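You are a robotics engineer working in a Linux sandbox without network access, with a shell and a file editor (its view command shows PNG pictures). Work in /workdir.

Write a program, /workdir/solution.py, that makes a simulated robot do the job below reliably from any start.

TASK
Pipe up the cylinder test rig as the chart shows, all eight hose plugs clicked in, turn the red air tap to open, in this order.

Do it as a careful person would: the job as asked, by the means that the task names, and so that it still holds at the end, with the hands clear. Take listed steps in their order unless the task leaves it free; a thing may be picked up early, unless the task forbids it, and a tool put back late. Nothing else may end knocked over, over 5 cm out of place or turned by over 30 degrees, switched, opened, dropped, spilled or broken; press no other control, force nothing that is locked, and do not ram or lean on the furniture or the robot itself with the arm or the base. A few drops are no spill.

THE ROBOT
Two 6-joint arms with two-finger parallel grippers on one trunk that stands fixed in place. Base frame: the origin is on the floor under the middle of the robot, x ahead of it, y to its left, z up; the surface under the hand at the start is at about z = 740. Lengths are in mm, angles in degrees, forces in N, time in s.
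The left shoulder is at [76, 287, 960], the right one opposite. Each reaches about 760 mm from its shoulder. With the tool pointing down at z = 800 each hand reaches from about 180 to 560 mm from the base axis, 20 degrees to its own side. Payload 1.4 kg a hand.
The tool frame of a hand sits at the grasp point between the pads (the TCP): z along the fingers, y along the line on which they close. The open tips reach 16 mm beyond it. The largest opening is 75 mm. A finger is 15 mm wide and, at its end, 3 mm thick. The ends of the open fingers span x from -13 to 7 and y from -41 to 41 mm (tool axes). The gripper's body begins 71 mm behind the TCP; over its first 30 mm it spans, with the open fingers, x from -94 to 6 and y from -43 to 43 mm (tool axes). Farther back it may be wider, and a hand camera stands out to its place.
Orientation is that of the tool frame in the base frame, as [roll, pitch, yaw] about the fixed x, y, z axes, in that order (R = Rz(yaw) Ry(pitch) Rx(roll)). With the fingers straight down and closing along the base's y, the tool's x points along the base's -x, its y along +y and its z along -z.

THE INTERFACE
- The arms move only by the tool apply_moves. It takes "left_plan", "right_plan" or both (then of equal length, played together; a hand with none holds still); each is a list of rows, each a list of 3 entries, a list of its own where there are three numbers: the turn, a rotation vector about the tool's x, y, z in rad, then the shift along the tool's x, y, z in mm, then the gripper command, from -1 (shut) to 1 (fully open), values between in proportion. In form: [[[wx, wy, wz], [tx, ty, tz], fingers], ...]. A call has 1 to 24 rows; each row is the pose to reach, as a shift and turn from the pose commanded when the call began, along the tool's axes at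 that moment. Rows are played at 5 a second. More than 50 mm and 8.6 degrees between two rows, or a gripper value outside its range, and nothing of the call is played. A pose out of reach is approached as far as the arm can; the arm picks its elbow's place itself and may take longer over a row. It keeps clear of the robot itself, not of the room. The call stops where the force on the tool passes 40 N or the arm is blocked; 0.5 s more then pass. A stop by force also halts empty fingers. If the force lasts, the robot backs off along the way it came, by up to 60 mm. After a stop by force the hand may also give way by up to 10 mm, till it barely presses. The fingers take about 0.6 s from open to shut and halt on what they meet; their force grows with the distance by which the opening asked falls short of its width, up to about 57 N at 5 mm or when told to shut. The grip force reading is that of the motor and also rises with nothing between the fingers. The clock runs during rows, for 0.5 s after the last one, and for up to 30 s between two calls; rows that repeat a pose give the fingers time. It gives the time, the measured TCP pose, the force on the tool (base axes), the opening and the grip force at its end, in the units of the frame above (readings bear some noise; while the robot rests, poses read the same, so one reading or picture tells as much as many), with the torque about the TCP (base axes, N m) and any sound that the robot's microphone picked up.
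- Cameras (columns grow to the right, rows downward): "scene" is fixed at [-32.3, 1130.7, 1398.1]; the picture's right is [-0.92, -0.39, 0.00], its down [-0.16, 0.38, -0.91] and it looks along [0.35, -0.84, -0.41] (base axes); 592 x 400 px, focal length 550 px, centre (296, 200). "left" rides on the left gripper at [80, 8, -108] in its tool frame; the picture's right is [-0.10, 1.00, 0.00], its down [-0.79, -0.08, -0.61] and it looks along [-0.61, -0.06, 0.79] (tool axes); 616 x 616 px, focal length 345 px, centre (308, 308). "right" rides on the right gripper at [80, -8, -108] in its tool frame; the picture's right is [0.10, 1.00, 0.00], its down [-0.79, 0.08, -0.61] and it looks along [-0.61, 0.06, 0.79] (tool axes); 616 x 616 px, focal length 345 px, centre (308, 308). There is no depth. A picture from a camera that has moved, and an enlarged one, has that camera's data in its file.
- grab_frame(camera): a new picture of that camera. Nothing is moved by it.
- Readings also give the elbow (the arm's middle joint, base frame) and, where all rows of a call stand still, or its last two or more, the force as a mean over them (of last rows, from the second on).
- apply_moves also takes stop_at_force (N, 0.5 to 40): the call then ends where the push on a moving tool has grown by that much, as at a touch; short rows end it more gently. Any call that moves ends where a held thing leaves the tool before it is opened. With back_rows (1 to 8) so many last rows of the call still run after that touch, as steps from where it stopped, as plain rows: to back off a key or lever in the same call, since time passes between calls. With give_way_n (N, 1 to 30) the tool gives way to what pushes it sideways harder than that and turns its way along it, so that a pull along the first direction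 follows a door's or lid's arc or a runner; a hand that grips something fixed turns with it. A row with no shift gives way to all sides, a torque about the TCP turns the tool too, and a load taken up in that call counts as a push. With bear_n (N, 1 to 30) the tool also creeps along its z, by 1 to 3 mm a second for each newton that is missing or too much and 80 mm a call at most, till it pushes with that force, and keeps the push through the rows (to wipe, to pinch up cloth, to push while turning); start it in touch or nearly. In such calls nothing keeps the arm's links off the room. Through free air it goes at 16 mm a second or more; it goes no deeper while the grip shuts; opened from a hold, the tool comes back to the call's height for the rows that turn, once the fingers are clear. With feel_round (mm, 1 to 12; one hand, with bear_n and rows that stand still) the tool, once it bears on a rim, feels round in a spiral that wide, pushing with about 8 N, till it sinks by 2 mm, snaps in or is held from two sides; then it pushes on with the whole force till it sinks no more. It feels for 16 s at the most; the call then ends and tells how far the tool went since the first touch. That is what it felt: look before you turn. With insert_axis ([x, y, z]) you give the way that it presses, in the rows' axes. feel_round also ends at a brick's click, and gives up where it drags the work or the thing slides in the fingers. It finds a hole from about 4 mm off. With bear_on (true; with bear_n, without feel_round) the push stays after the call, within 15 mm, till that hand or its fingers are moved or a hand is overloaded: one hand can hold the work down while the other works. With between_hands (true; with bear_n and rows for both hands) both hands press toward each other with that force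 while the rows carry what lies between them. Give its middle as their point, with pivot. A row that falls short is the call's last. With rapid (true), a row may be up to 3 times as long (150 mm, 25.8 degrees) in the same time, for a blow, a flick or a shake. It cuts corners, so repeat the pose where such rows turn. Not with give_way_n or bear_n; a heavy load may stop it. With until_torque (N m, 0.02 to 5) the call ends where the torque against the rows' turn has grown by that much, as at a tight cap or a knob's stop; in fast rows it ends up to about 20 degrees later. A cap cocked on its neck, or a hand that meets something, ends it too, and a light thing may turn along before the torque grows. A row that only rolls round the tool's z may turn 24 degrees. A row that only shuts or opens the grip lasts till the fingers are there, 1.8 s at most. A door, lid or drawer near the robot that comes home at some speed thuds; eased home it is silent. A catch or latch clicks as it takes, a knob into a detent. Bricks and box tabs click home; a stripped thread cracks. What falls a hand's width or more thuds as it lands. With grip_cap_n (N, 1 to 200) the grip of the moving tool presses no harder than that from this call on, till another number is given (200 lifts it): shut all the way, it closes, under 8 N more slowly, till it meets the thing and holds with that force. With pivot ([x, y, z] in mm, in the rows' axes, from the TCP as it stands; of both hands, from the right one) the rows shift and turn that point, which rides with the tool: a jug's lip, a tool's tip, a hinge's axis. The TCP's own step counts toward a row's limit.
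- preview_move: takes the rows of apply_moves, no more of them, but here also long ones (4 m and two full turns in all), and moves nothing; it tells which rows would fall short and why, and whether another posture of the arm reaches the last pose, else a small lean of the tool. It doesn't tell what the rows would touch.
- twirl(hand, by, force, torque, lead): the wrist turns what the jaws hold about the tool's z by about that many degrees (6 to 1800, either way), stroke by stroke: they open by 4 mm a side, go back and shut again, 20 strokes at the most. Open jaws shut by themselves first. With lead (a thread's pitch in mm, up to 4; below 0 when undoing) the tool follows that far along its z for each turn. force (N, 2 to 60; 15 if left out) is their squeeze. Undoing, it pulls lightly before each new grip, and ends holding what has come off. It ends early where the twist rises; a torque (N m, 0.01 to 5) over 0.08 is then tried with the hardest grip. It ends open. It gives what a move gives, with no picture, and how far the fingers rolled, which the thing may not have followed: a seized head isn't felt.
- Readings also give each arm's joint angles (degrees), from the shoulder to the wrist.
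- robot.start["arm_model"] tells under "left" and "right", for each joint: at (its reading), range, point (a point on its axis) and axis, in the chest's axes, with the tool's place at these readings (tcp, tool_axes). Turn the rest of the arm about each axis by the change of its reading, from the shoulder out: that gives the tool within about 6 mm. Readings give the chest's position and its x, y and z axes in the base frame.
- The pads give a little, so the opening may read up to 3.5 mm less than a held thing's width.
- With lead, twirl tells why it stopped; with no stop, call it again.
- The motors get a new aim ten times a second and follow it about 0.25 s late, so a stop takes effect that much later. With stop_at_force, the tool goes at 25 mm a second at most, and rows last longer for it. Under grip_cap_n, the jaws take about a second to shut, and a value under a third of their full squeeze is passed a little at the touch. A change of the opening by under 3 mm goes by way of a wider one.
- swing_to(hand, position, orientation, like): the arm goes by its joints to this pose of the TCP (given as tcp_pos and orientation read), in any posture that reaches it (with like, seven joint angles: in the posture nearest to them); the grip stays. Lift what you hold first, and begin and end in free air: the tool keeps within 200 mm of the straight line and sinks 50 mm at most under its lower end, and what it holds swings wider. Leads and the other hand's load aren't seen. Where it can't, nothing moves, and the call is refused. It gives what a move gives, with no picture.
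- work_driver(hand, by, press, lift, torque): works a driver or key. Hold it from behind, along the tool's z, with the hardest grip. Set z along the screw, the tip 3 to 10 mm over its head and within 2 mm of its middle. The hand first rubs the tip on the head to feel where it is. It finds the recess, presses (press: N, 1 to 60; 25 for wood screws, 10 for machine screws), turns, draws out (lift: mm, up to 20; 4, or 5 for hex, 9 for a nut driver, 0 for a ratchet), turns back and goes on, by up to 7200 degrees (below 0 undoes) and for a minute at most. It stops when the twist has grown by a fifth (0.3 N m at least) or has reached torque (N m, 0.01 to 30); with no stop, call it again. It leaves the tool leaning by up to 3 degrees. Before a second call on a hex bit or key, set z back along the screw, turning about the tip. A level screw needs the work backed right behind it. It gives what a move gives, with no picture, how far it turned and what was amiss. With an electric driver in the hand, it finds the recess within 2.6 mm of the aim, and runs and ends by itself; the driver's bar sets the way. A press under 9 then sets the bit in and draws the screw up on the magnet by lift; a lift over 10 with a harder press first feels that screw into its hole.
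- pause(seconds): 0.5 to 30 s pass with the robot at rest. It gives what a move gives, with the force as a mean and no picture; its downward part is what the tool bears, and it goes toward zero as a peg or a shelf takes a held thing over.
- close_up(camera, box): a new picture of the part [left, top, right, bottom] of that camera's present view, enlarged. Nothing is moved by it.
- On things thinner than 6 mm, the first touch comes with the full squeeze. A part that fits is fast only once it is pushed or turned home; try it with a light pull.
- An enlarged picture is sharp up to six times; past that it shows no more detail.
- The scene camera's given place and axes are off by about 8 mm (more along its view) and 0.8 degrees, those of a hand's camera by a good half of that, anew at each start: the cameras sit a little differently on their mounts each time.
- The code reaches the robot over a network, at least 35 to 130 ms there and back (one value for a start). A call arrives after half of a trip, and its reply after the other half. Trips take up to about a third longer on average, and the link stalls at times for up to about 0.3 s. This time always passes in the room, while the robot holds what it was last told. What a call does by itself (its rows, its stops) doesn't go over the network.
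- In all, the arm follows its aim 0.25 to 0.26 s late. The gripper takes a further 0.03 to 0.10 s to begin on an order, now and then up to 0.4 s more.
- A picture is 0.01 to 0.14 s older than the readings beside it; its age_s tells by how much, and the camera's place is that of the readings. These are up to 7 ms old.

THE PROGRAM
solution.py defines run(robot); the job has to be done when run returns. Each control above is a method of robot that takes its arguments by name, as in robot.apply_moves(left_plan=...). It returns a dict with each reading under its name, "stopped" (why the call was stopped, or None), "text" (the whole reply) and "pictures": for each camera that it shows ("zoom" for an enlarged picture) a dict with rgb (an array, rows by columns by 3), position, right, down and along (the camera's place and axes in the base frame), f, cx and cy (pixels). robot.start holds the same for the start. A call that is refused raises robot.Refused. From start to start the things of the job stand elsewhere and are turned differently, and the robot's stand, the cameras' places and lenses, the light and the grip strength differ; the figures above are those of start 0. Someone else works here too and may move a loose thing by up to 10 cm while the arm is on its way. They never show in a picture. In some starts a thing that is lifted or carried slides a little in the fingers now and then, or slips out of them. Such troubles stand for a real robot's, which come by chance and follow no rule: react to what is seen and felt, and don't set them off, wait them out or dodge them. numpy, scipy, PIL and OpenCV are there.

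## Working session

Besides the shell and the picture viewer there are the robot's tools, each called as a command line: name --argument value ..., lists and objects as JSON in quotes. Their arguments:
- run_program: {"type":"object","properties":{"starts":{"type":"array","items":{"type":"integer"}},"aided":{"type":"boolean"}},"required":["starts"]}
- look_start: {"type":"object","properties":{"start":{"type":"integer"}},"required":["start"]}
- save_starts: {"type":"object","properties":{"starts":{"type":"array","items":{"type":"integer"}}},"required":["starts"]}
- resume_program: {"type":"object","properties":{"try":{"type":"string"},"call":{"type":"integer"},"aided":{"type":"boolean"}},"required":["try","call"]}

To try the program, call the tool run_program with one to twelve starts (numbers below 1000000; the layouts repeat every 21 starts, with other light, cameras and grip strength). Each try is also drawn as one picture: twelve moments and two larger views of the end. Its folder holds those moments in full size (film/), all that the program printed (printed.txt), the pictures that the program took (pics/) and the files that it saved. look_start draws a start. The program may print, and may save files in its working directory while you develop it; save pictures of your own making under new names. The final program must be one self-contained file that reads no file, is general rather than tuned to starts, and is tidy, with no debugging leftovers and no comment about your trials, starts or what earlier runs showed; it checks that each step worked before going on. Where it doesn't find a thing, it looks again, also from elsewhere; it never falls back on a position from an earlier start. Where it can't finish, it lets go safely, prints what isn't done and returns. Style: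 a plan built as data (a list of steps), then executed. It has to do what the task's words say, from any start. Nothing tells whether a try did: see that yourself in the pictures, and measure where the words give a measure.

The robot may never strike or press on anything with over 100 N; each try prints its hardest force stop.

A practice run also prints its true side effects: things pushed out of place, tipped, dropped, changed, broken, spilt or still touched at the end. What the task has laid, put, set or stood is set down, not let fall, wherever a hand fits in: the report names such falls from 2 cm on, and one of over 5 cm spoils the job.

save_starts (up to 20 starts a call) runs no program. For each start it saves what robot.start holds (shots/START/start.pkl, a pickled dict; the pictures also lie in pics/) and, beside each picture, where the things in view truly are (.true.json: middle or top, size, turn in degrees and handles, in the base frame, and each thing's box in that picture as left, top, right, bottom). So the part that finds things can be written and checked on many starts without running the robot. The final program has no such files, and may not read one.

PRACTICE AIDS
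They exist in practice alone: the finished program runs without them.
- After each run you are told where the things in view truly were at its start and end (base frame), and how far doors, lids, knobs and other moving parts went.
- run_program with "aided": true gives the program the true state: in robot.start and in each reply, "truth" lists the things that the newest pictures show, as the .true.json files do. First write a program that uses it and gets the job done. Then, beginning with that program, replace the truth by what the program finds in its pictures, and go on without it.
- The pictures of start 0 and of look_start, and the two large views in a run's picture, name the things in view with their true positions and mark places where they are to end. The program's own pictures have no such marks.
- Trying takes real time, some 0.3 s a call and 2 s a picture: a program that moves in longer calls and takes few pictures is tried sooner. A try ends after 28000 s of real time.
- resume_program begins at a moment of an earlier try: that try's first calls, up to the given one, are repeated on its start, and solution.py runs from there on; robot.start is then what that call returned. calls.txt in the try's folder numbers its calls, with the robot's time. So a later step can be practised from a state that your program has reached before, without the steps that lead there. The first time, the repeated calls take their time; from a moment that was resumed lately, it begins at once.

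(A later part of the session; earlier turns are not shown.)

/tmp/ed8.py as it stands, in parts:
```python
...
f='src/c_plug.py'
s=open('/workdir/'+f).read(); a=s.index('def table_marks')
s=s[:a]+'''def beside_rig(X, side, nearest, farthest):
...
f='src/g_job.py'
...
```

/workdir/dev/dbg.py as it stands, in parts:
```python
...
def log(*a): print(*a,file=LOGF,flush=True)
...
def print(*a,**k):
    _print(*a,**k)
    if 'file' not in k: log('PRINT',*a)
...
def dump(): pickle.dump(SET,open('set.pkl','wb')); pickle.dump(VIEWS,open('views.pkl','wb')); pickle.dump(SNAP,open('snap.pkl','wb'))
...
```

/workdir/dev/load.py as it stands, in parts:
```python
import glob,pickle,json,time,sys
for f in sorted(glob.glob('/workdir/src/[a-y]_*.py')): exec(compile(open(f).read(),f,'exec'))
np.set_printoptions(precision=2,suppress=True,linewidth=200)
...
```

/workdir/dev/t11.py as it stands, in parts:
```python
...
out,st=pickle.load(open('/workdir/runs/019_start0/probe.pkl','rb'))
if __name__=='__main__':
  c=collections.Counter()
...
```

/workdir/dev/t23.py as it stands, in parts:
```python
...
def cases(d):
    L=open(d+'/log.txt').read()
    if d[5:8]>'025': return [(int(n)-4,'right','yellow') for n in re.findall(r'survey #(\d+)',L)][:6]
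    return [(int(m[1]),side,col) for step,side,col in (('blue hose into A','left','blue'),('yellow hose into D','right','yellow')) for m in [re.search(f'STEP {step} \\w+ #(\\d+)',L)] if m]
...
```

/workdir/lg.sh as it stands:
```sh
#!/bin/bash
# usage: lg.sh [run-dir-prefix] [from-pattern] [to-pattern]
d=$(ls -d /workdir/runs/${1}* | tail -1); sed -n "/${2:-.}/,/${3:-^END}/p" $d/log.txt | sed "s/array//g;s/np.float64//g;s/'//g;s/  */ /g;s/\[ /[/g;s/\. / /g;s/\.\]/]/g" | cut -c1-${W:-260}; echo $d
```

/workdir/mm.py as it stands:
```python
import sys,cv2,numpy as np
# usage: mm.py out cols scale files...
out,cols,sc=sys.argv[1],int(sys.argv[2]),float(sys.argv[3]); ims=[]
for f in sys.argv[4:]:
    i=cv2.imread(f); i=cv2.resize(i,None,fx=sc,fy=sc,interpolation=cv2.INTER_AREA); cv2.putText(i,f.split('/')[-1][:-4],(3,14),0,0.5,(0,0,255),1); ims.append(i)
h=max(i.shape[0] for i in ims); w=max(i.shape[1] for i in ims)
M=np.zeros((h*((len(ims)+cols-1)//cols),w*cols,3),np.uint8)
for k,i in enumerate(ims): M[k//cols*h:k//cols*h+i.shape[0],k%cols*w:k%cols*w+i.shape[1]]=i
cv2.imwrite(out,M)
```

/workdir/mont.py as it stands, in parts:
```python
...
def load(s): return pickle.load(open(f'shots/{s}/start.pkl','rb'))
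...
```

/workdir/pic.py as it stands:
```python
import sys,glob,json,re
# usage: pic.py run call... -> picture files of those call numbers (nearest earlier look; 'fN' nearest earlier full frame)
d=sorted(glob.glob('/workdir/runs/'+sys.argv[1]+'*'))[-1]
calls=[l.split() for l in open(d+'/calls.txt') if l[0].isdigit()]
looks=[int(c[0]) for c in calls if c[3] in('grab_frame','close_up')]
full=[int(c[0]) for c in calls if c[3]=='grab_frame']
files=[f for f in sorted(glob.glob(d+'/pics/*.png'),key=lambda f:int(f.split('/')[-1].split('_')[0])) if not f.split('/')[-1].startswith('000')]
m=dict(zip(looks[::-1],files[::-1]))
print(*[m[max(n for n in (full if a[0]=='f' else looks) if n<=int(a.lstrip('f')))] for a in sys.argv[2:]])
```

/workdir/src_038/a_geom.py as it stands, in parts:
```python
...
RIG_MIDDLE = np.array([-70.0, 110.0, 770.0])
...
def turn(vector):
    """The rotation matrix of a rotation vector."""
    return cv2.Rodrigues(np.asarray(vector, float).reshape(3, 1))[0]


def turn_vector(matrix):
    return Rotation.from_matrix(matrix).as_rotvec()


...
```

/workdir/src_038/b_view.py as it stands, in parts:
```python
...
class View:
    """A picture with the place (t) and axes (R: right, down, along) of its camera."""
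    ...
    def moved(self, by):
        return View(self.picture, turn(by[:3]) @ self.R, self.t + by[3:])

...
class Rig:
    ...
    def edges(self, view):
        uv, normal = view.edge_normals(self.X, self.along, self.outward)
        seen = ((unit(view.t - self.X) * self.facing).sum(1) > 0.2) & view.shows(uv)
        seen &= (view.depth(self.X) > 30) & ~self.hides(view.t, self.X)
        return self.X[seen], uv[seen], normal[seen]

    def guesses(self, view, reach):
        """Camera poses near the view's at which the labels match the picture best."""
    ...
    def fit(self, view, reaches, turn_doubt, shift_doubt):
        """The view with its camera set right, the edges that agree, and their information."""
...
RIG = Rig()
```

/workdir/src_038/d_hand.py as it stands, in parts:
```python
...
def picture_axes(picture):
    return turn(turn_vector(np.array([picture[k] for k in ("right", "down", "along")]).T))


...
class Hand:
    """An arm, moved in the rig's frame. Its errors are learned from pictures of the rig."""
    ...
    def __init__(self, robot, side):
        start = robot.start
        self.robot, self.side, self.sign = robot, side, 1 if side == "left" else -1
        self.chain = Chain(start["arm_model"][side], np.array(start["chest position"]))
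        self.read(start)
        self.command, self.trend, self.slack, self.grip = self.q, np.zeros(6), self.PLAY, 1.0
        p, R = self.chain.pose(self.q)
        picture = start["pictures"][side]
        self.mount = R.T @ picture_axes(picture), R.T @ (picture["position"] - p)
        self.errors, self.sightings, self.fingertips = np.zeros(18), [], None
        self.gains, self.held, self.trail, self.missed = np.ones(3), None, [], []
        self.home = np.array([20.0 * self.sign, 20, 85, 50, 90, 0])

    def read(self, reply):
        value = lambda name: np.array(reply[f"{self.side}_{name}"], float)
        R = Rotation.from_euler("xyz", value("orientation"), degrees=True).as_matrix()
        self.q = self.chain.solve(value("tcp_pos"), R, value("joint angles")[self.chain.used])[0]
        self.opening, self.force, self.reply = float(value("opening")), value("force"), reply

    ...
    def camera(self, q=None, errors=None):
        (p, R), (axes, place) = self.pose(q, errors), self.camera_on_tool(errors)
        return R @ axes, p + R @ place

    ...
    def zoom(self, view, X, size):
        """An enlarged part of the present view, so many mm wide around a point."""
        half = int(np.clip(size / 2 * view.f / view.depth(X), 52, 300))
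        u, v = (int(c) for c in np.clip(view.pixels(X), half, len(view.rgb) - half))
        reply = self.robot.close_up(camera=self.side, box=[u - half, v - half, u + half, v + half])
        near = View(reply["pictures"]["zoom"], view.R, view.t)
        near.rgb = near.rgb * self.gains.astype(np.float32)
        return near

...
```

```bash
cd /workdir && python3 - <<'E'
import pickle,numpy as np,glob
np.set_printoptions(precision=1,suppress=True,linewidth=250)
for d in sorted(glob.glob('runs/03[0168]_*')):
    try: S=pickle.load(open(d+'/snap.pkl','rb'))
    except Exception as e: print(d,e); continue
    for side in('left','right'):
        for n in sorted(S):
            st=S[n][0][side]
            if st.get('fingertips'):
                e=st['errors'].copy(); e[6:9]=np.degrees(e[6:9]); e[12:15]=np.degrees(e[12:15])
                print(d[5:],side[0],n,len(st['sightings']),e, st['fingertips'][2].ravel()); break
E
W=200 ./lg.sh 038_start48 'STEP find the rig right' 'take' | head -40
```

```text
030_start17 l 13 6 [   0.1    0.9    0.6   -3.3    2.5    4.4   -0.    -1.3   -0.5 -580.4    5.6    2.2   -0.1   -0.2    0.4   -0.9    1.     9.5] [206.4 283.5 404.3 265. ]
030_start17 r 184 4 [  -0.     0.     0.4   -0.3    1.     1.1   -0.5   -0.3   -0.1 -573.2    6.5    1.3   -0.3    0.2    0.1    1.8   -1.9   -1.5] [217.5 263.5 400.6 278. ]
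030_start18 l 11 5 [  -0.1    0.2    0.8    1.2   -0.3    1.6    0.2   -0.6    0.3 -562.6  104.7   -0.    -0.3   -0.     0.2    2.2   -4.7    1.9] [224.  280.2 411.8 263.2]
030_start18 r 217 5 [   0.    -0.3    1.    -0.6    1.3    0.9   -0.2   -0.4    0.1 -569.7  106.9   -0.1   -0.5    0.2    0.1   -4.    -3.9    4.3] [217.5 258.5 411.7 274. ]
030_start3 l 11 5 [   0.1    0.7   -0.4   -2.3    1.6    1.2    0.1   -0.4   -0.3 -581.4   54.2    1.5    0.    -0.4    0.1   -0.9    0.5    3.9] [212.5 275.  404.1 258.5]
030_start3 r 182 4 [  -0.     0.     0.5    1.5    1.    -0.2   -0.6   -0.5   -0.  -564.8   57.6    0.1   -0.     0.    -0.3    1.9   -2.2    0.8] [220.7 263.2 406.3 279.8]
030_start8 l 13 6 [  -0.1    0.1    0.6    0.7   -1.2   -0.1    1.    -0.5    0.3 -513.8  156.2    2.6    0.     0.    -0.1    4.1    1.     1.8] [212.4 282.5 397.7 268. ]
030_start8 r 184 6 [  -0.1    0.7    0.3   -0.5   -0.9   -3.6   -0.4   -1.    -0.3 -520.1  156.4    0.7   -0.4    0.    -0.2   -5.4    1.2   10.4] [198.8 258.8 403.3 275.8]
031_start10 l 11 5 [   0.1    0.7    1.3   -0.     1.     1.1    0.7   -1.3   -0.2 -512.9  154.1    3.5    0.1   -0.1    0.2    3.7    3.7   -4.1] [212.2 275.5 393.  260. ]
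031_start10 r 163 6 [  -0.1   -0.     0.     2.9   -1.7    0.6   -0.5   -0.4   -0.5 -508.8  152.6   -2.7    0.2    0.     0.2   -2.5    1.2   -0.5] [213.6 252.5 402.9 268.5]
031_start14 l 13 6 [   0.1    0.1    0.7    1.2    2.2   -1.8    0.4   -0.6   -0.5 -512.1   51.1    0.5    0.1    0.    -0.2    0.9   -2.6    3.4] [219.5 279.  409.4 263.5]
031_start14 r 165 5 [  -0.     0.4    0.3   -3.7    1.    -1.4   -0.1   -0.7   -0.1 -535.1   58.1    2.4    0.2    0.4   -0.1    1.4    0.3    3. ] [212.5 267.5 401.1 283.8]
031_start15 l 13 6 [  -0.    -0.1    1.3   -1.5   -0.3   -0.9    0.5   -0.6    0.  -570.2   55.2    3.1    0.5   -0.3    0.5    1.6    1.4   -1.7] [216.1 274.5 400.2 258. ]
031_start15 r 202 5 [  -0.     0.1    0.4    1.4    0.4   -1.5   -0.3   -0.5   -0.1 -565.    56.5   -1.7   -0.5    0.1   -0.1   -1.9    2.9   -0.4] [202.2 254.2 390.9 270. ]
031_start16 l 11 5 [  -0.1    0.1    0.2   -0.9   -1.6   -0.3    0.3   -0.3    0.5 -573.5  106.     0.5   -0.3    0.2   -0.1    2.3   -3.     5. ] [217.6 285.2 408.5 269.2]
031_start16 r 184 5 [  -0.     0.3    0.5   -1.2    0.6   -0.9    0.1   -0.7   -0.  -573.1  106.8   -0.6   -0.1    0.1   -0.6   -1.6   -2.6   15.2] [208.3 276.  413.4 294.5]
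031_start19 l 13 6 [  -0.2   -0.1    0.7    2.7   -2.4   -1.3    0.7   -0.6    0.6 -505.4  106.1   -1.5    0.1    0.2   -0.3   -8.4    2.7   12.5] [193.6 271.8 402.4 255.2]
031_start19 r 161 6 [   0.1    0.     0.4    0.5    1.3    1.5   -0.3   -0.6    0.2 -516.6  105.5   -1.3   -0.3   -0.1    0.5   -6.2    3.9    6.7] [197.2 251.  399.2 266. ]
031_start9 l 11 5 [  -0.1   -0.    -0.    -4.3   -2.1    2.5    0.8   -0.3    0.5 -488.7   60.6    1.6   -0.2   -0.4   -0.2    8.3    1.    -0.2] [214.5 284.  396.  269.5]
036_start25 l 11 5 [   0.    -0.3    0.8    2.3    0.1   -0.2    0.5   -0.4   -0.1 -456.6  105.5   -0.9    0.1    0.3    0.4    3.5    1.5   -0.2] [214.6 282.  399.4 266. ]
036_start25 r 170 5 [  -0.2    0.1    1.    -2.8   -3.3    0.1   -0.5   -1.    -0.9 -477.6  101.9    1.8    0.    -0.    -0.2   -0.     0.1   -0.3] [213.1 256.2 401.  273. ]
036_start30 l 11 5 [  -0.1   -0.3    0.1   -4.3   -2.1    2.6    0.9   -0.3    0.4 -487.9   60.8    1.4    0.2    0.1   -0.6   -1.5    2.7    0.2] [207.1 269.5 395.4 255.5]
036_start30 r 172 5 [  -0.    -0.6    0.3   -0.8    0.6   -1.8   -0.7    0.1   -0.1 -474.3   57.2    1.3    0.     0.3   -0.7   -6.     3.6    1.7] [201.1 245.2 396.5 264.8]
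036_start33 l 13 6 [  -0.     0.3    0.5   -0.3   -0.6    4.3    0.3   -0.8    0.  -569.2    9.7   -0.3    0.2    0.1   -0.2   -0.5   -2.     0.7] [217.7 273.8 406.1 258.5]
036_start33 r 256 4 [  -0.1    0.1    0.1   -1.3    0.2    0.2   -0.7   -0.5   -0.5 -579.     8.3    0.8   -0.1   -0.    -0.3   -4.1    2.4    1. ] [205.3 251.2 396.7 268.2]
036_start38 l 13 6 [   0.1    0.8    0.6   -3.3    2.5    4.5   -0.    -1.2   -0.5 -580.2    5.8    1.9    0.1   -0.5    0.1    3.5   -1.2   -4.7] [222.  270.2 402.3 254.5]
036_start38 r 235 4 [  -0.     0.3    0.3   -0.3    1.     1.    -0.3   -0.3   -0.1 -573.3    6.4    1.3   -0.6   -0.2    0.3    8.2    1.9   -9.6] [210.6 261.  386.8 274. ]
038_start42 l 13 6 [   0.1    0.1    0.6    1.7    0.6    4.     0.1   -0.5   -0.4 -510.7   59.3   -0.3   -0.2   -0.2   -0.2   -1.3   -0.8   -3.1] [214.8 266.2 399.7 250.5]
038_start42 r 168 5 [   0.    -0.1    0.4    0.6    0.5    1.    -0.1   -0.3    0.1 -516.    54.    -0.4   -0.5   -0.    -0.1    6.6   -1.    -1.9] [215.2 271.2 395.  285.5]
038_start43 l 13 6 [   0.1    0.3    0.5   -2.9    2.7    3.9    0.4   -0.9   -0.5 -529.3   53.8    0.9   -0.    -0.     0.4    8.9    1.1   -5.3] [221.  284.5 396.9 268.8]
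038_start43 r 215 5 [  -0.1    0.2   -0.1   -0.9   -1.    -1.3   -0.2   -0.3   -0.4 -525.5   55.2   -0.6   -0.5    0.     0.4    3.9   -2.1    4.5] [217.2 272.5 406.1 286. ]
038_start44 l 11 5 [  -0.2   -0.     0.2   -2.8   -2.7   -0.2    0.8   -0.3    0.8 -482.9  159.     2.2   -0.2    0.2    0.1    2.6   -6.9   -1.2] [231.1 277.5 415.2 261.5]
038_start44 r 169 5 [  -0.1   -0.     0.2    1.7   -0.1   -1.1   -0.3   -0.5   -0.2 -462.5  155.7   -2.     0.4   -0.3   -0.3    5.6   -5.3   -6.6] [229.6 261.  406.4 277.5]
038_start47 l 9 4 [  -0.2    0.3    0.    -1.6   -1.7   -2.5    0.7   -0.6    0.6 -578.9  203.4    1.4    0.3   -0.3    0.1   -2.5    0.9    8.8] [208.4 278.2 406.9 262. ]
038_start47 r 174 6 [   0.2    0.1    1.2    3.5    2.1    3.5   -0.3   -0.9    0.8 -549.8  201.6   -2.5    0.3   -0.1   -0.3   -1.1    2.5    2.8] [207.  255.5 399.3 273.8]
038_start48 l 11 5 [  -0.     0.1    0.5   -1.    -0.8    0.9    0.3   -0.5    0.2 -571.7   56.7    0.5    0.2   -0.3    0.3    2.2   -1.5    4.4] [217.  281.8 407.9 265. ]
038_start48 r 162 4 [  -0.2    8.3   -7.6    4.9    2.6   -0.     0.3    0.1   -0.9 -591.6   41.    14.7   -1.5    0.2   -0.6   -6.9   -1.1   11. ] [205.2 260.  396.7 275.8]
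038_start49 l 11 5 [  -0.2    0.4   -0.1   -2.9   -0.4   -3.2    0.4   -0.6    0.7 -484.2  149.6    1.7   -0.1   -0.1    0.2    2.4    5.1    5.9] [201.7 287.2 391.8 270.5]
038_start53 l 11 5 [  -0.1    0.2   -0.1   -2.4    0.5   -3.3    0.4   -0.4    0.3 -532.7  149.8    1.7    0.3    0.4    0.1    0.    -5.3   -2.7] [228.9 271.8 413.4 256.2]
038_start53 r 290 6 [   0.1    0.     0.9    1.2    2.1   -2.7   -0.4   -0.8    0.5 -512.1  158.9   -1.     0.    -0.4   -0.2    3.9   -1.3   -8.2] [218.8 255.  395.5 270.5]
038_start55 l 11 5 [  -0.    -0.5    0.4    1.2    0.5    0.4    0.3   -0.1    0.1 -515.4  153.4   -1.7   -0.    -0.1    0.4   -1.7    2.9    6.5] [201.8 278.8 398.4 261.2]
038_start55 r 173 6 [  -0.1   -0.2    0.5    4.    -1.     0.5   -0.2   -0.4   -0.3 -502.   153.1   -3.4    0.1   -0.1   -0.     7.2    2.1   -3. ] [210.4 269.5 390.2 284.5]
STEP find the rig right #152 t223
 travel #155 t236 [-167.1 116.5 870.4][-0 45 -0] F[1 0 1] op75.0 cpu0.2
 travel #157 t240 [-123.8 29.5 867.8][60 45 0] F[2 1 -1] op75.0 cpu0.4
 travel #159 t243 [-106.6 70.3 945.7][55 17 -1] F[-8 -6 -3] op75.0 cpu0.3
 travel #161 t247 [-185.6 65.5 869.7][25 49 -0] F[4 4 -1] op75.0 cpu0.3
STEP yellow hose into D right #162 t247
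 travel #163 t250 [-246.9 -161.6 997.7][-1 -3 -2] F[3 1 -0] op75.0 cpu0.2
 travel #165 t257 [-272.9 -165.4 1015.8][-2 18 -4] F[3 0 2] op75.0 cpu0.2
 survey #166 open True covered False False [[-219.7 -142.3 747.7] az20 t89 s0.81 d[-6.7 -14.3 -0.3] Ty110t90, [-238.2 -92 747.8] az21 t89 s0.78 d[-6.2 -14 -0.2] Ty110t90] other [([-104., -174]), ([-85
 no grip
 travel #168 t268 [-221.5 -86.4 802.6][21 -14 -0] F[-3 -2 -0] op26.8 cpu0.3
 loose #170 [[-249.8 -88.1 747 ] az21 t87 s0.56 d[-17.8 -10.1 -1 ] Ty110t90]
PRINT yellow hose into D: the fingers dont get round the yellow plug
 let_go at #175 t274 [-244.8 -85.8 763.5][21 -12 0] F[1 -0 2] op0.0 grip -1.0 missed [([-245 , -86.2, 760.4])]
 released #179 t279 [-235 -82.6 835 ][21 -12 0] F[3 2 -2] op27.0
 travel #180 t281 [-241.5 -157.4 1001.6][-1 -2 -1] F[3 1 -1] op27.0 cpu0.2
 travel #183 t290 [-273.9 -166.9 1014.6][-2 18 -4] F[2 1 1] op75.0 cpu0.1
 survey #184 open True covered False False [[-239.3 -92.4 747.6] az20 t90 s0.81 d[-7.3 -14.4 -0.4] Ty110t90, [-220.5 -142.7 747.8] az20 t89 s0.78 d[-7.5 -14.7 -0.2] Ty110t90] other [([-105., -174]), (
 no grip
 travel #186 t300 [-220.7 -85.3 802.7][20 -14 0] F[-2 -2 1] op27.2 cpu0.2
 loose #188 [[-250 -88.2 746.5] az20 t87 s0.57 d[-18 -10.2 -1.5] Ty110t90]
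 travel #190 t304 [-247.3 -88.7 805.8][20 -3 -0] F[3 1 -1] op20.2 cpu0.3
 took #194 t310 [-248.5 -88 787.7][20 -2 -0] F[0 -1 -2] op12.8 [-2.6 -0 12.7] a84.8 b0.0
 travel #196 t313 [-211.5 -176.3 852.1][0 -5 0] F[-3 -1 -0] op12.8 cpu0.3
 released #203 t323 [-226.3 -145.2 830.6][0 -6 0] F[1 -1 -1] op26.8
 laid
 travel #204 t325 [-243 -158.2 1000.8][-1 -3 -1] F[0 -0 -2] op26.8 cpu0.2
 travel #207 t334 [-270.4 -164.6 1014.5][-2 18 -4] F[2 -1 2] op75.0 cpu0.2
 survey #208 open True covered False True [[-209.4 -178.1 749.1] az-15 t85 s0.75 d[5.6 -12.1 1.1] Ty76t90, [-209.8 -144.3 748.8] az-2 t86 s0.75 d[5.2 -10.3 0.8] Ty89t88] other [([-67., -224]), ([-105.
 travel #210 t342 [-185.6 -147.4 800.3][-2 -23 0] F[-4 -1 -0] op26.5 cpu0.2
 loose #212 [[-234.4 -152.7 747.8] az-2 t85 s0.52 d[-19.4 13.3 -0.2] Ty76t90]
PRINT yellow hose into D: the fingers dont get round the yellow plug
 let_go at #217 t349 [-226.9 -152.9 761.3][-1 -22 0] F[-3 -1 1] op0.0 grip -1.0 missed [([-227.3, -152.9, 759.6])]
 released #221 t354 [-206.1 -153.1 828 ][-1 -22 0] F[0 0 -2] op27.0
 travel #222 t356 [-241 -156 1002][-1 -3 -1] F[3 0 0] op27.0 cpu0.2
 travel #225 t366 [-268.2 -163.5 1015 ][-2 18 -4] F[3 1 2] op74.8 cpu0.2
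 survey #226 open True covered False True [[-209.3 -145 748.8] az-1 t84 s0.75 d[5.7 -11 0.8] Ty89t88, [-209.9 -179.1 748.7] az-15 t87 s0.73 d[5.1 -13.1 0.7] Ty76t90] other [([-86., -221]), ([-67., -22
 travel #228 t376 [-185.7 -147.1 799.7][-1 -21 -0] F[-4 -0 0] op27.0 cpu0.2
 loose #230 [[-234 -151.9 748.6] az-0 t83 s0.53 d[-19 14.1 0.6] Ty76t90]
PRINT yellow hose into D: the fingers dont get round the yellow plug
```

```bash
cd /workdir && python3 pic.py 038_start48 154 156 158 160 162 && python3 mm.py view/a.png 3 0.7 $(python3 pic.py 038_start48 154 156 158 160 162) && sed -n 150,166p runs/038_start48/calls.txt | cut -c1-150 && python3 - <<'E'
import pickle,numpy as np,glob
np.set_printoptions(precision=1,suppress=True,linewidth=250)
S=pickle.load(open('runs/038_start48/snap.pkl','rb'))
st=S[162][0]['right']
for q,R,t,w in st['sightings']: print(q,t,R[:,2].round(2))
print(S[162][3])
E
```

```text
/workdir/runs/038_start48/pics/182_right.png /workdir/runs/038_start48/pics/185_right.png /workdir/runs/038_start48/pics/187_right.png /workdir/runs/038_start48/pics/189_right.png /workdir/runs/038_start48/pics/191_right.png
150 217.6 s apply_moves
151 218.8 s apply_moves
152 223.0 s apply_moves
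153 226.6 s apply_moves
154 226.7 s grab_frame
155 235.6 s apply_moves
156 235.7 s grab_frame
157 240.0 s apply_moves
158 240.1 s grab_frame
159 243.0 s apply_moves
160 243.1 s grab_frame
161 246.6 s apply_moves
162 246.7 s grab_frame
163 250.1 s apply_moves
164 250.2 s grab_frame
165 257.3 s apply_moves
166 257.4 s grab_frame
[ 46.4  15.2  75.5  79.6 100.1  45.3] [-367.5   -6.7 1104.7] [ 0.8  0.  -0.7]
[ 57.   37.7  85.   28.9 126.5  48. ] [-297.2  116.6  879.5] [ 1.   0.  -0.2]
[ 32.   21.7 111.    2.4  69.6 -20.4] [-188.7  -82.6  891.4] [ 0.4  0.9 -0.2]
[ 38.8  55.1  28.5  74.9  83.9 -16.4] [-168.5  -24.2 1009.7] [ 0.4  0.7 -0.7]
[569. -55.   0.]
```

View /workdir/view/a.png

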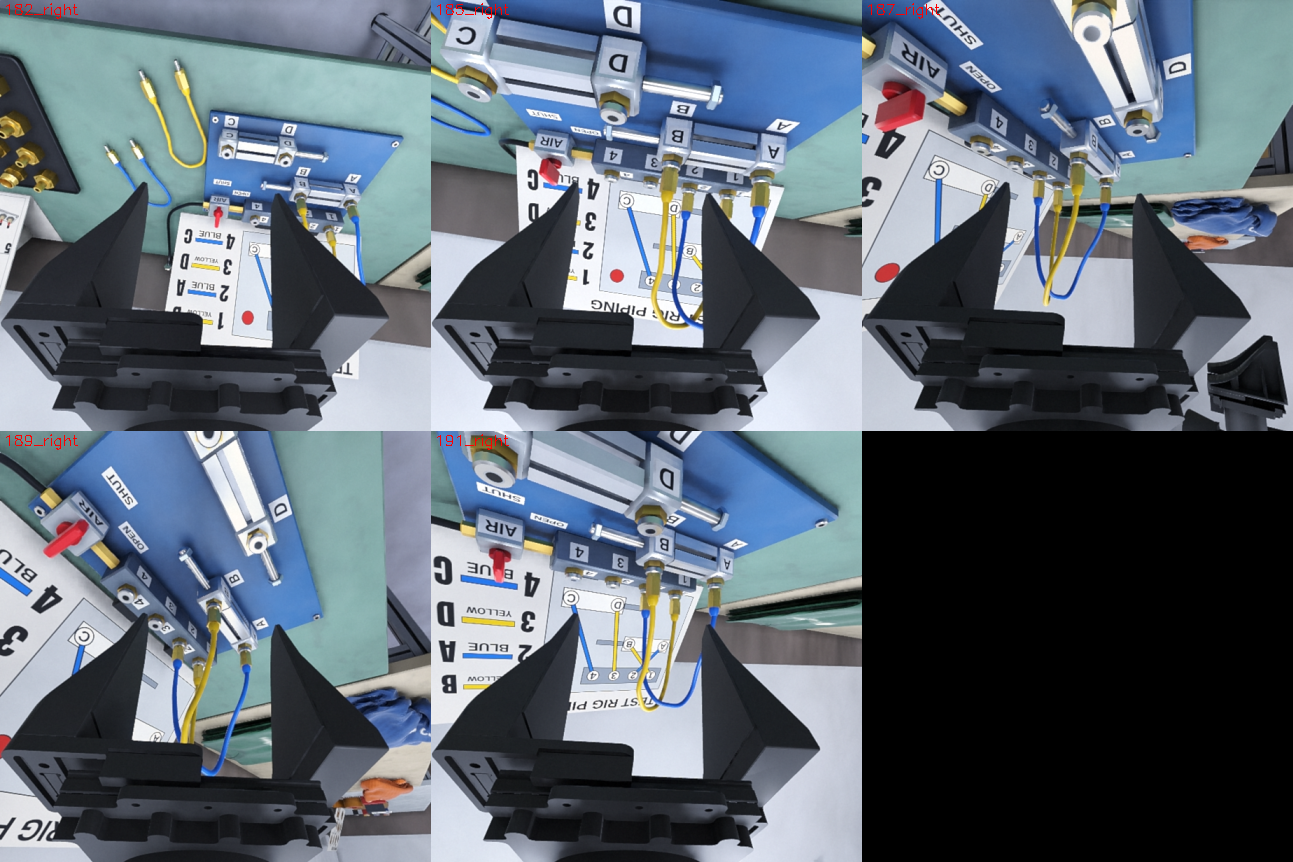

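```bash
cd /workdir && cat runs/038_start48/pics/189_right.json; cat > dev/t25.py <<'E'
import sys,json,pickle,glob
src=''.join(open(f).read()+'\n' for f in sorted(glob.glob('/workdir/src/[a-y]_*.py'))); exec(src)
from PIL import Image
np.set_printoptions(precision=1,suppress=True,linewidth=250)
def pic(f):
    j=json.load(open(f[:-4]+'.json')); j['rgb']=np.array(Image.open(f).convert('RGB')); return j
S=pickle.load(open('/workdir/runs/038_start48/snap.pkl','rb'))
off=S[162][3]
for n in (182,185,187,189,191):
    p=pic(f'/workdir/runs/038_start48/pics/{n}_right.png')
    v=View(p,picture_axes(p),np.array(p['position'])-off)
    fits=[RIG.fit(g,(6,4,3,2,2),2,10) for g in RIG.guesses(v,35)]
    print(n,v.t,[(f[1],len(RIG.edges(f[0])[0]),f[0].t-v.t) for f in fits])
E
python3 dev/t25.py
```

```text
{"position": [405.2, -67.5, 1030.5], "right": [-0.8776, 0.4772, -0.0461], "down": [0.2018, 0.4549, 0.8675], "along": [0.4349, 0.752, -0.4954], "f": 345.2, "cx": 308.0, "cy": 308.0, "age_s": 0.018}182 [-375.7   -1.6 1113. ] [(211, 300, array([ 8.2, -3.7, -7.5])), (210, 300, array([ 8.2, -3.6, -7.2])), (210, 300, array([ 8.1, -3.6, -7.5])), (211, 300, array([ 8.2, -3.5, -7.3])), (210, 300, array([ 8.2, -3.6, -7.4]))]
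185 [-308.4  130.4  894.1] [(206, 270, array([ 11.2, -13.7, -14.6])), (205, 270, array([ 11.2, -13.7, -14.6])), (50, 263, array([-1.4,  6.9,  8. ])), (68, 264, array([-10.3,  -3.9,   4.1])), (53, 269, array([-9.1, -2.6,  5.6]))]
187 [-188.8  -75.6  900.4] [(136, 267, array([-7.4, -3.3, -0.3])), (111, 269, array([-6.6, -6.4,  4.7])), (55, 269, array([ -8.9, -12.8,  12.9])), (117, 268, array([ -3.3, -13.5,  -0.5])), (121, 266, array([ 2.9, -8.4,  6.8]))]
189 [-163.8  -12.5 1030.5] [(49, 264, array([  6. ,  15. , -14.4])), (39, 236, array([-5.4, -7.4, 13.7])), (38, 270, array([-11.2,  -6. ,   3.3])), (44, 270, array([-1.1,  6.3, -8.2])), (31, 271, array([ 1. , -4.5, 14.1]))]
191 [-302.6   14.1  886.5] [(188, 242, array([12.7, -5.4, -7.1])), (72, 255, array([-14.2,   1.3,   1.3])), (189, 242, array([12.7, -5.4, -7.1])), (68, 257, array([-12.9,  -0.5,   2.3])), (137, 247, array([10.3,  0.2, -2.3]))]
```

```bash
cd /workdir && nproc && cat > dev/t26.py <<'E'
import sys,json,pickle,glob,subprocess,re,time
src=''.join(open(f).read()+'\n' for f in sorted(glob.glob('/workdir/src/[a-y]_*.py'))); exec(src)
from PIL import Image
from multiprocessing import Pool
cv2.setNumThreads(1)
np.set_printoptions(precision=1,suppress=True,linewidth=250)
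def pic(f):
    j=json.load(open(f[:-4]+'.json')); j['rgb']=np.array(Image.open(f).convert('RGB')); return j
def items():
    out=[]
    for d in sorted(glob.glob('/workdir/runs/03[0168]_*')):
        S=pickle.load(open(d+'/snap.pkl','rb')); off=S[min(S)][3]
        steps=[(l.split('#')[0],int(l.split('#')[1].split()[0])) for l in open(d+'/log.txt') if l.startswith('STEP')]
        calls=[l.split() for l in open(d+'/calls.txt') if l[0].isdigit()]
        looks=[int(c[0]) for c in calls if c[3] in('grab_frame','close_up')]
        files=[f for f in sorted(glob.glob(d+'/pics/*.png'),key=lambda f:int(f.split('/')[-1].split('_')[0])) if not f.split('/')[-1].startswith('000')]
        m=dict(zip(looks[::-1],files[::-1]))
        for (a,n0),(b,n1) in zip(steps,steps[1:]):
            if 'find the rig' in a:
                out+=[(m[n],off,k) for k,n in enumerate([n for n in looks if n0<n<=n1])]
    return out
def orbit(view,v):
    return view.moved(np.r_[v,(turn(v)-np.eye(3))@(view.t-RIG_MIDDLE)])
def one(it):
    f,off,k=it; p=pic(f); v=View(p,picture_axes(p),np.array(p['position'])-off)
    t0=time.process_time()
    G=RIG.guesses(v,35)
    a=max([RIG.fit(g,(6,4,3,2,2),2,10) for g in G],key=lambda f:f[1])
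    t1=time.process_time()
    b=max([a]+[RIG.fit(g,(14,10,7,5,4,3,2,2),3,15) for g in G],key=lambda f:f[1])
    t2=time.process_time()
    c=b
    for ax in (v.R[:,0],-v.R[:,0],v.R[:,1],-v.R[:,1]):
        c=max([c]+[RIG.fit(g,(10,7,5,4,3,2,2),3,15) for g in RIG.guesses(orbit(v,0.06*ax),45)[:3]],key=lambda f:f[1])
    d=RIG.fit(c[0],(4,3,2,2),2,10)
    return f[14:],k,a[1],b[1],c[1],d[1],len(RIG.edges(d[0])[0]),np.linalg.norm(a[0].t-d[0].t),np.linalg.norm(b[0].t-d[0].t),d[0].t-v.t,np.degrees(turn_vector(v.R.T@d[0].R)),t1-t0,t2-t1
if __name__=='__main__':
    I=items(); print(len(I))
    R=Pool(4).map(one,I); pickle.dump(R,open('/workdir/dev/t26.pkl','wb'))
    for r in R:
        if r[7]>2 or r[5]<.62*r[6]: print(*[x if not isinstance(x,float) else round(x,1) for x in r])
    print(np.percentile([r[5]/r[6] for r in R],[0,2,5,25,50,75])*100, np.mean([r[-2] for r in R]))
E
OMP_NUM_THREADS=1 timeout 560 python3 dev/t26.py
```

```text
2
220
036_start38/pics/272_right.png 3 137 183 183 182 222 7.5 0.0 [-16.8  -3.2  -2.3] [-0.3 -1.1  0.1] 0.3 0.1
038_start48/pics/187_right.png 2 136 212 215 212 265 12.0 0.0 [-0.  -6.9 -9. ] [ 5.3 -0.1  2.1] 0.4 0.1
038_start48/pics/189_right.png 3 49 112 212 212 274 29.5 50.5 [ -4.8 -11.7 -20.8] [10.6  1.1  2.6] 0.4 0.1
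038_start55/pics/204_right.png 5 114 184 185 184 223 18.9 0.0 [ -1.1 -14.3 -10. ] [ 4.   0.2 -0.6] 0.4 0.1
[67.8 71.2 75.1 78.8 90.3 97. ] 0.35151577994090877
```

```bash
cd /workdir && W=230 ./lg.sh 038_start49 'STEP blue hose into A' 'STEP yellow hose into B' | grep -v -E 'heldfit|^ travel|settle|heard' | head -80
```

```text
STEP blue hose into A left #11 t17
 survey #15 open True covered True False [[-220.6 381.7 748.3] az17 t89 s0.82 d[-2.6 0.7 0.3] Ty106t90, [-205.6 330 748.5] az17 t89 s0.78 d[-1.6 1 0.5] Ty106t90] other [([-97., 391]), ([-94., 445])]
 loose #19 [[-102.1 391 749.7] az-1 t88 s0.88 d[-2.1 2 1.7] Ty89t88]
 took #24 t40 [-97.6 390.3 787.9][-1 -13 0] F[-1 0 -3] op13.0 [-2.2 0 11.7] a74.9 b0.0
 released #33 t52 [-134.8 386 827.5][0 -15 -0] F[2 0 -2] op27.0
 laid
 survey #38 open True covered True False [[-220.4 382.9 748.6] az17 t89 s0.83 d[-1.4 -0.1 0.6] Ty107t90, [-205.3 328.6 748.4] az16 t89 s0.79 d[-1.3 -0.4 0.4] Ty106t90] other [([-138., 462]), ([-149., 385])]
 loose #42 [[-143.6 464.5 749.5] az-8 t90 s0.84 d[-2.6 1.5 1.5] Ty81t90]
 took #46 t75 [-137.1 464.3 788.3][-8 -15 -0] F[-1 -1 -1] op13.1 [-0.9 -0 11.3] a74.9 b0.0
 released #55 t87 [-211 445.6 826.1][-0 -15 -0] F[1 -1 -2] op27.0
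 laid
 survey #60 open True covered True False [[-220.6 382.3 748.3] az17 t89 s0.76 d[-1.6 -0.7 0.3] Ty107t90, [-205.6 328.4 748.3] az16 t89 s0.75 d[-1.6 -0.6 0.3] Ty106t90] other [([-229., 444]), ([-218., 360])]
 loose #64 [[-221.6 360.3 748.6] az13 t90 s0.87 d[-1.6 1.3 0.6] Ty102t90]
 took #71 t115 [-218.5 360.2 793.1][13 -5 0] F[0 1 -2] op13.0 [-2.6 0 13.6] a84.9 b0.0
 released #80 t128 [-144.6 385.6 832 ][0 -5 -0] F[1 0 -3] op27.0
 laid
 survey #85 open True covered True False [[-219.9 382.4 748.5] az19 t89 s0.77 d[-1.9 -0.6 0.5] Ty107t90, [-205.3 328.1 748.3] az16 t89 s0.72 d[-1.3 -0.9 0.3] Ty106t90] other [([-143., 452]), ([-150., 384])]
 loose #89 [[-154.7 385.6 749.6] az1 t87 s0.85 d[-1.7 0.6 1.6] Ty90t87]
 took #94 t152 [-149.6 385.7 791.1][1 -12 -0] F[-1 0 -2] op13.0 [-3.1 -0 11.2] a74.7 b0.0
 released #103 t165 [-191.9 368.5 828.4][15 -15 -0] F[0 -1 -2] op27.0
 laid
 survey #108 open True covered True False [[-221.2 388.5 748.2] az13 t88 s0.83 d[-1.2 -0.5 0.2] Ty102t90, [-204.6 328.8 748.4] az16 t89 s0.78 d[-0.6 -0.2 0.4] Ty106t90] other [([-217., 471]), ([-208., 365])]
 loose #112 [[-222.5 472.9 749.3] az-7 t90 s0.88 d[-2.5 0.9 1.3] Ty83t90]
 took #116 t190 [-217 474.3 789.6][-7 -15 -0] F[0 -0 -2] op13.1 [-2.1 -0 11.5] a75.1 b-0.0
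 released #125 t202 [-212.8 446.7 829.3][-0 -16 -0] F[-3 -0 -0] op26.9
 laid
 survey #130 open True covered True False [[-221.6 387.7 747.8] az13 t88 s0.78 d[-1.6 -1.3 -0.2] Ty102t90, [-204.9 328 748.9] az17 t88 s0.76 d[-0.9 -1 0.9] Ty106t90] other [([-219., 358]), ([-230., 444])]
 loose #134 [[-235.4 445.8 749.2] az-1 t90 s0.89 d[-2.4 0.8 1.2] Ty89t90]
 took #138 t228 [-230.2 445.4 790.6][-2 -15 -0] F[0 -1 -2] op13.0 [-2.4 -0 11 ] a74.8 b0.0
 released #147 t241 [-133.6 465.1 829.1][-0 -16 0] F[-4 -1 -2] op26.9
 laid
 survey #152 open True covered True False [[-221.5 387.9 748.1] az13 t88 s0.82 d[-1.5 -1.1 0.1] Ty102t90, [-204.9 328.3 748.4] az16 t89 s0.76 d[-0.9 -0.7 0.4] Ty106t90] other [([-132., 379]), ([-152., 463])]
 loose #156 [[-221.9 389 749.8] az13 t90 s0.90 d[-1.9 0 1.8] Ty102t90]
 took #160 t265 [-213 390.8 791.2][13 -27 -0] F[-1 2 -1] op13.0 [-1.9 -0 11.1] a62.9 b0.0
 held #163 t267 [-214 390.6 819.6][13 -27 -0] F[0 2 -3] op13.0 [-2.2 -0.1 11.7] a63.3 b-0.3 | [-221.6 388.7 808.2] az13 t90 s0.91 d[-1.6 -0.3 1.2] Ty103t90
 held #166 t273 [-122 267 909.2][-64 62 -1] F[3 1 0] op13.0 [-2 -0 11.3] a63.6 b0.1 | [-117.5 257.2 901.2] az-24 t2 s0.88 d[-0.5 0.2 0.2] Ty27t2
 held #170 t276 [-100.4 228.9 839.2][-65 64 0] F[-1 0 2] op13.0 [-1.9 0 11.2] a63.7 b0.1 | [-95.8 219 831.5] az-178 t0 s0.90 d[-0.8 -0 -0.5] Ty25t0
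 press A True [0.8 -0.3 4.1] (-0,1,-5.4|6) (-0,2,-9.1|10) (-0,2,-11.3|13) (-1,3,-16.1|14) (-0,-0,-13.2|3) (0,-1,-11.8|-8) (-0,0,-13.2|2)
 released #185 t294 [-105.2 297.2 845.2][-65 64 0] F[3 -1 -2] op26.9
STEP blue hose into 2 left #185 t294
 loose #188 [[-98.4 172.3 776.8] az156 t8 s0.53 d[0.6 0.3 4.8] Ty60t14]
 loose #189 [[-121.2 193.3 784 ] az-45 t28 s0.50 d[-22.2 21.3 12 ] Ty60t14, [-67.7 117.6 776.2] az71 t55 s0.49 d[31.3 -54.4 4.2] Ty60t14]
 loose #192 []
 loose #193 []
 loose #194 [[-98.3 172.3 771.7] az-59 t15 s0.65 d[0.7 0.3 -0.3] Ty60t14]
 loose #197 [[-99 173.1 772.9] az-63 t13 s0.76 d[0 1.1 0.9] Ty60t14]
 loose #200 [[-99.2 171.6 772 ] az-62 t14 s0.75 d[-0.2 -0.4 0 ] Ty60t14]
 took #206 t319 [-109.6 172.5 809 ][-5 56 11] F[-1 1 -2] op14.6 [-3.8 0 12.7] a62.7 b0.0
 held #211 t324 [-13.8 174 849.7][5 62 0] F[-2 2 1] op14.6 [-3.8 -0 13.8] a57.0 b0.9 | [0.6 175.1 842.1] az178 t5 s0.84 d[0.6 1.1 0.1] Ty66t5
 press 2 True [0.3 0.2 3.8] (0,1,-4.6|5) (-0,2,-8.3|5) (-1,2,-10.0|11) (-2,2,-11.8|14) (-2,4,-16.2|16) (1,1,-12.9|0) (1,0,-11.8|-5) (1,1,-13.1|2)
 released #225 t341 [-73.3 168.1 848.4][5 58 1] F[3 -3 -2] op26.6
STEP yellow hose into B left #225 t341
STEP blue hose into A left #541 t890
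STEP blue hose into 2 left #541 t890
STEP yellow hose into B left #541 t890
/workdir/runs/038_start49
```

```bash
cd /workdir && cat > dev/t27.py <<'E'
import sys,json,pickle,glob
src=''.join(open(f).read()+'\n' for f in sorted(glob.glob('/workdir/src/[a-y]_*.py'))); exec(src)
np.set_printoptions(precision=1,suppress=True,linewidth=250)
S0=pickle.load(open('/workdir/shots/0/start.pkl','rb'))
class Rb: pass
def hand_at(run,side,n=None):
    S=pickle.load(open(f'/workdir/runs/{run}/snap.pkl','rb'))
    n=n or min(n for n in S if S[n][0][side].get('fingertips'))
    st,seated,hoses,off,start=S[n]
    r=Rb(); r.start={**S0,**start}; h=Hand(r,side); h.__dict__.update(st[side]); return h
if __name__=='__main__':
    h=hand_at('038_start48','right'); print(h.chain.low,h.chain.high)
    for d in sorted(glob.glob('/workdir/runs/03[0168]_*')):
        for side in('left','right'):
            try: h=hand_at(d[14:],side)
            except ValueError: continue
            res=[]
            for q,R,t,w in h.sightings:
                axes,place=h.camera(q); res.append(np.linalg.norm(w@np.r_[cv2.Rodrigues(axes@R.T)[0][:,0],place-t]))
            print(d[14:],side[0],np.array(res),'prior %.1f'%np.linalg.norm(h.errors/h.DOUBT*np.r_[[1]*9,0,0,[1]*7]),'q4',np.array([s[0][3] for s in h.sightings]).round(),'off4 %.1f'%h.errors[3])
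E
python3 dev/t27.py
```

```text
[-148.  -88.    2.  -88.    2. -118.] [173. 118. 175.  88. 178. 118.]
030_start17 l [1.6 1.7 1.2 1.1 1.8 0.9] prior 3.8 q4 [ 79.  77.   8.  17.  67. -13.] off4 -3.3
030_start17 r [2.7 1.2 1.1 1.2] prior 1.4 q4 [79. 34.  7. -4.] off4 -0.3
030_start18 l [1.9 0.9 1.2 1.9 1.1] prior 1.9 q4 [ 79.  15.   4.  68. -14.] off4 1.2
030_start18 r [1.9 0.6 1.5 1.7 1. ] prior 2.3 q4 [ 80.  18.   6.  71. -12.] off4 -0.6
030_start3 l [1.  2.9 1.3 2.3 1.2] prior 1.9 q4 [ 80.  11.  12.  70. -13.] off4 -2.3
030_start3 r [1.9 0.9 1.  1.2] prior 1.4 q4 [ 79.  26.   3. -11.] off4 1.5
030_start8 l [24.4  2.4  1.6  2.3  2.9  0.5] prior 1.8 q4 [ 80.  77.  23.  -6.  63. -11.] off4 0.7
030_start8 r [1.5 1.2 0.9 0.8 1.9 1.1] prior 3.6 q4 [ 79.  75.  16.   5.  59. -14.] off4 -0.5
031_start10 l [23.   1.4  2.   3.   1. ] prior 2.5 q4 [ 79.  25.   1.  62. -12.] off4 -0.0
031_start10 r [1.3 2.6 1.2 0.9 2.1 1. ] prior 1.8 q4 [ 79.  74.  12.   1.  56. -16.] off4 2.9
031_start14 l [1.5 1.4 0.7 1.4 2.4 0.9] prior 1.9 q4 [ 80.  72.  11.   4.  57. -16.] off4 1.2
031_start14 r [1.4 0.8 1.3 1.4 1.4] prior 2.2 q4 [79. 28.  5. 75. -6.] off4 -3.7
031_start15 l [1.6 1.3 1.1 1.3 2.2 1. ] prior 2.1 q4 [ 79.  84.  10.   9.  67. -14.] off4 -1.5
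031_start15 r [2.2 0.9 1.8 2.  1.2] prior 1.7 q4 [ 79.  24.   4.  78. -10.] off4 1.4
031_start16 l [1.3 0.7 1.1 1.3 1.1] prior 2.0 q4 [ 79.  17.   7.  71. -12.] off4 -0.9
031_start16 r [1.5 0.5 1.  0.9 1. ] prior 4.2 q4 [ 79.  18.   8.  72. -11.] off4 -1.2
031_start19 l [1.7 2.1 1.  1.4 2.3 1.5] prior 4.3 q4 [ 79.  78.  21.  -3.  57. -14.] off4 2.7
031_start19 r [1.9 2.2 1.2 1.3 2.2 1.2] prior 2.9 q4 [ 79.  78.  21.  -0.  61. -12.] off4 0.5
031_start9 l [1.  1.4 0.6 1.  1.4] prior 3.3 q4 [79. 69. 15.  7. 60.] off4 -4.3
036_start25 l [1.1 1.6 0.7 1.1 1.8] prior 1.8 q4 [79. 70. 21. -4. 53.] off4 2.3
036_start25 r [1.  1.7 0.8 0.7 1.3] prior 2.2 q4 [79. 77. 23.  1. 60.] off4 -2.8
036_start30 l [1.1 1.5 0.7 0.9 1.6] prior 2.8 q4 [79. 70. 18.  6. 61.] off4 -4.3
036_start30 r [1.4 1.7 0.9 1.5 1.6] prior 2.6 q4 [79. 80. 29. -3. 61.] off4 -0.8
036_start33 l [1.5 1.8 1.  1.2 1.9 1. ] prior 2.1 q4 [ 79.  76.   4.  13.  63. -16.] off4 -0.3
036_start33 r [1.5 1.4 0.8 1.1] prior 1.7 q4 [79. 32.  8. -3.] off4 -1.3
036_start38 l [1.4 1.2 0.9 1.3 1.7 1.1] prior 3.3 q4 [ 80.  75.   2.  17.  67. -14.] off4 -3.3
036_start38 r [2.2 1.1 0.7 1.2] prior 3.5 q4 [79. 34.  7. -5.] off4 -0.3
038_start42 l [1.3 1.9 1.1 0.8 2.  0.9] prior 2.2 q4 [ 79.  73.   8.   2.  56. -15.] off4 1.7
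038_start42 r [1.8 0.8 1.3 1.6 0.9] prior 2.1 q4 [80. 26.  0. 68. -8.] off4 0.6
038_start43 l [2.5 2.1 1.3 1.  2.  1. ] prior 3.7 q4 [ 79.  73.  11.   8.  63. -12.] off4 -2.9
038_start43 r [1.9 0.8 1.3 1.7 0.9] prior 2.2 q4 [80. 26.  2. 72. -7.] off4 -0.9
038_start44 l [1.3 1.4 1.  1.5 1.4] prior 2.7 q4 [79. 83. 28. -0. 64.] off4 -2.8
038_start44 r [1.5 2.3 1.5 1.1 1.8] prior 3.0 q4 [80. 68. 14.  1. 53.] off4 1.7
038_start47 l [2.1 0.9 1.3 1.5] prior 3.0 q4 [79. 34.  9. -3.] off4 -1.6
038_start47 r [1.6 2.1 1.4 1.5 2.  1.3] prior 2.8 q4 [ 80.  76.   2.   8.  58. -19.] off4 3.5
038_start48 l [0.8 1.9 1.5 2.  1.8] prior 1.9 q4 [ 80.  11.  10.  68. -14.] off4 -1.0
038_start48 r [ 3.6 12.6  7.3 30.1] prior 7.2 q4 [80. 29.  2. 75.] off4 4.9
038_start49 l [1.4 1.7 1.  1.6 1.4] prior 2.8 q4 [79. 82. 28.  2. 63.] off4 -2.9
038_start53 l [2.  0.9 1.4 1.7 1. ] prior 2.6 q4 [79. 25.  4. 70. -8.] off4 -2.4
038_start53 r [1.7 1.9 1.1 0.8 2.  0.9] prior 3.0 q4 [ 79.  75.  10.   2.  58. -15.] off4 1.2
038_start55 l [1.6 0.9 1.5 2.  1.4] prior 2.1 q4 [ 79.  25.  -0.  65. -10.] off4 1.2
038_start55 r [1.5 2.1 1.2 1.  2.  0.8] prior 2.7 q4 [ 79.  74.   9.   0.  54. -15.] off4 4.0
```

```bash
cd /workdir && python3 mm.py view/a.png 3 0.75 $(python3 pic.py 038_start49 13 15 36 38 150 152)
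```

```text
(no output)
```

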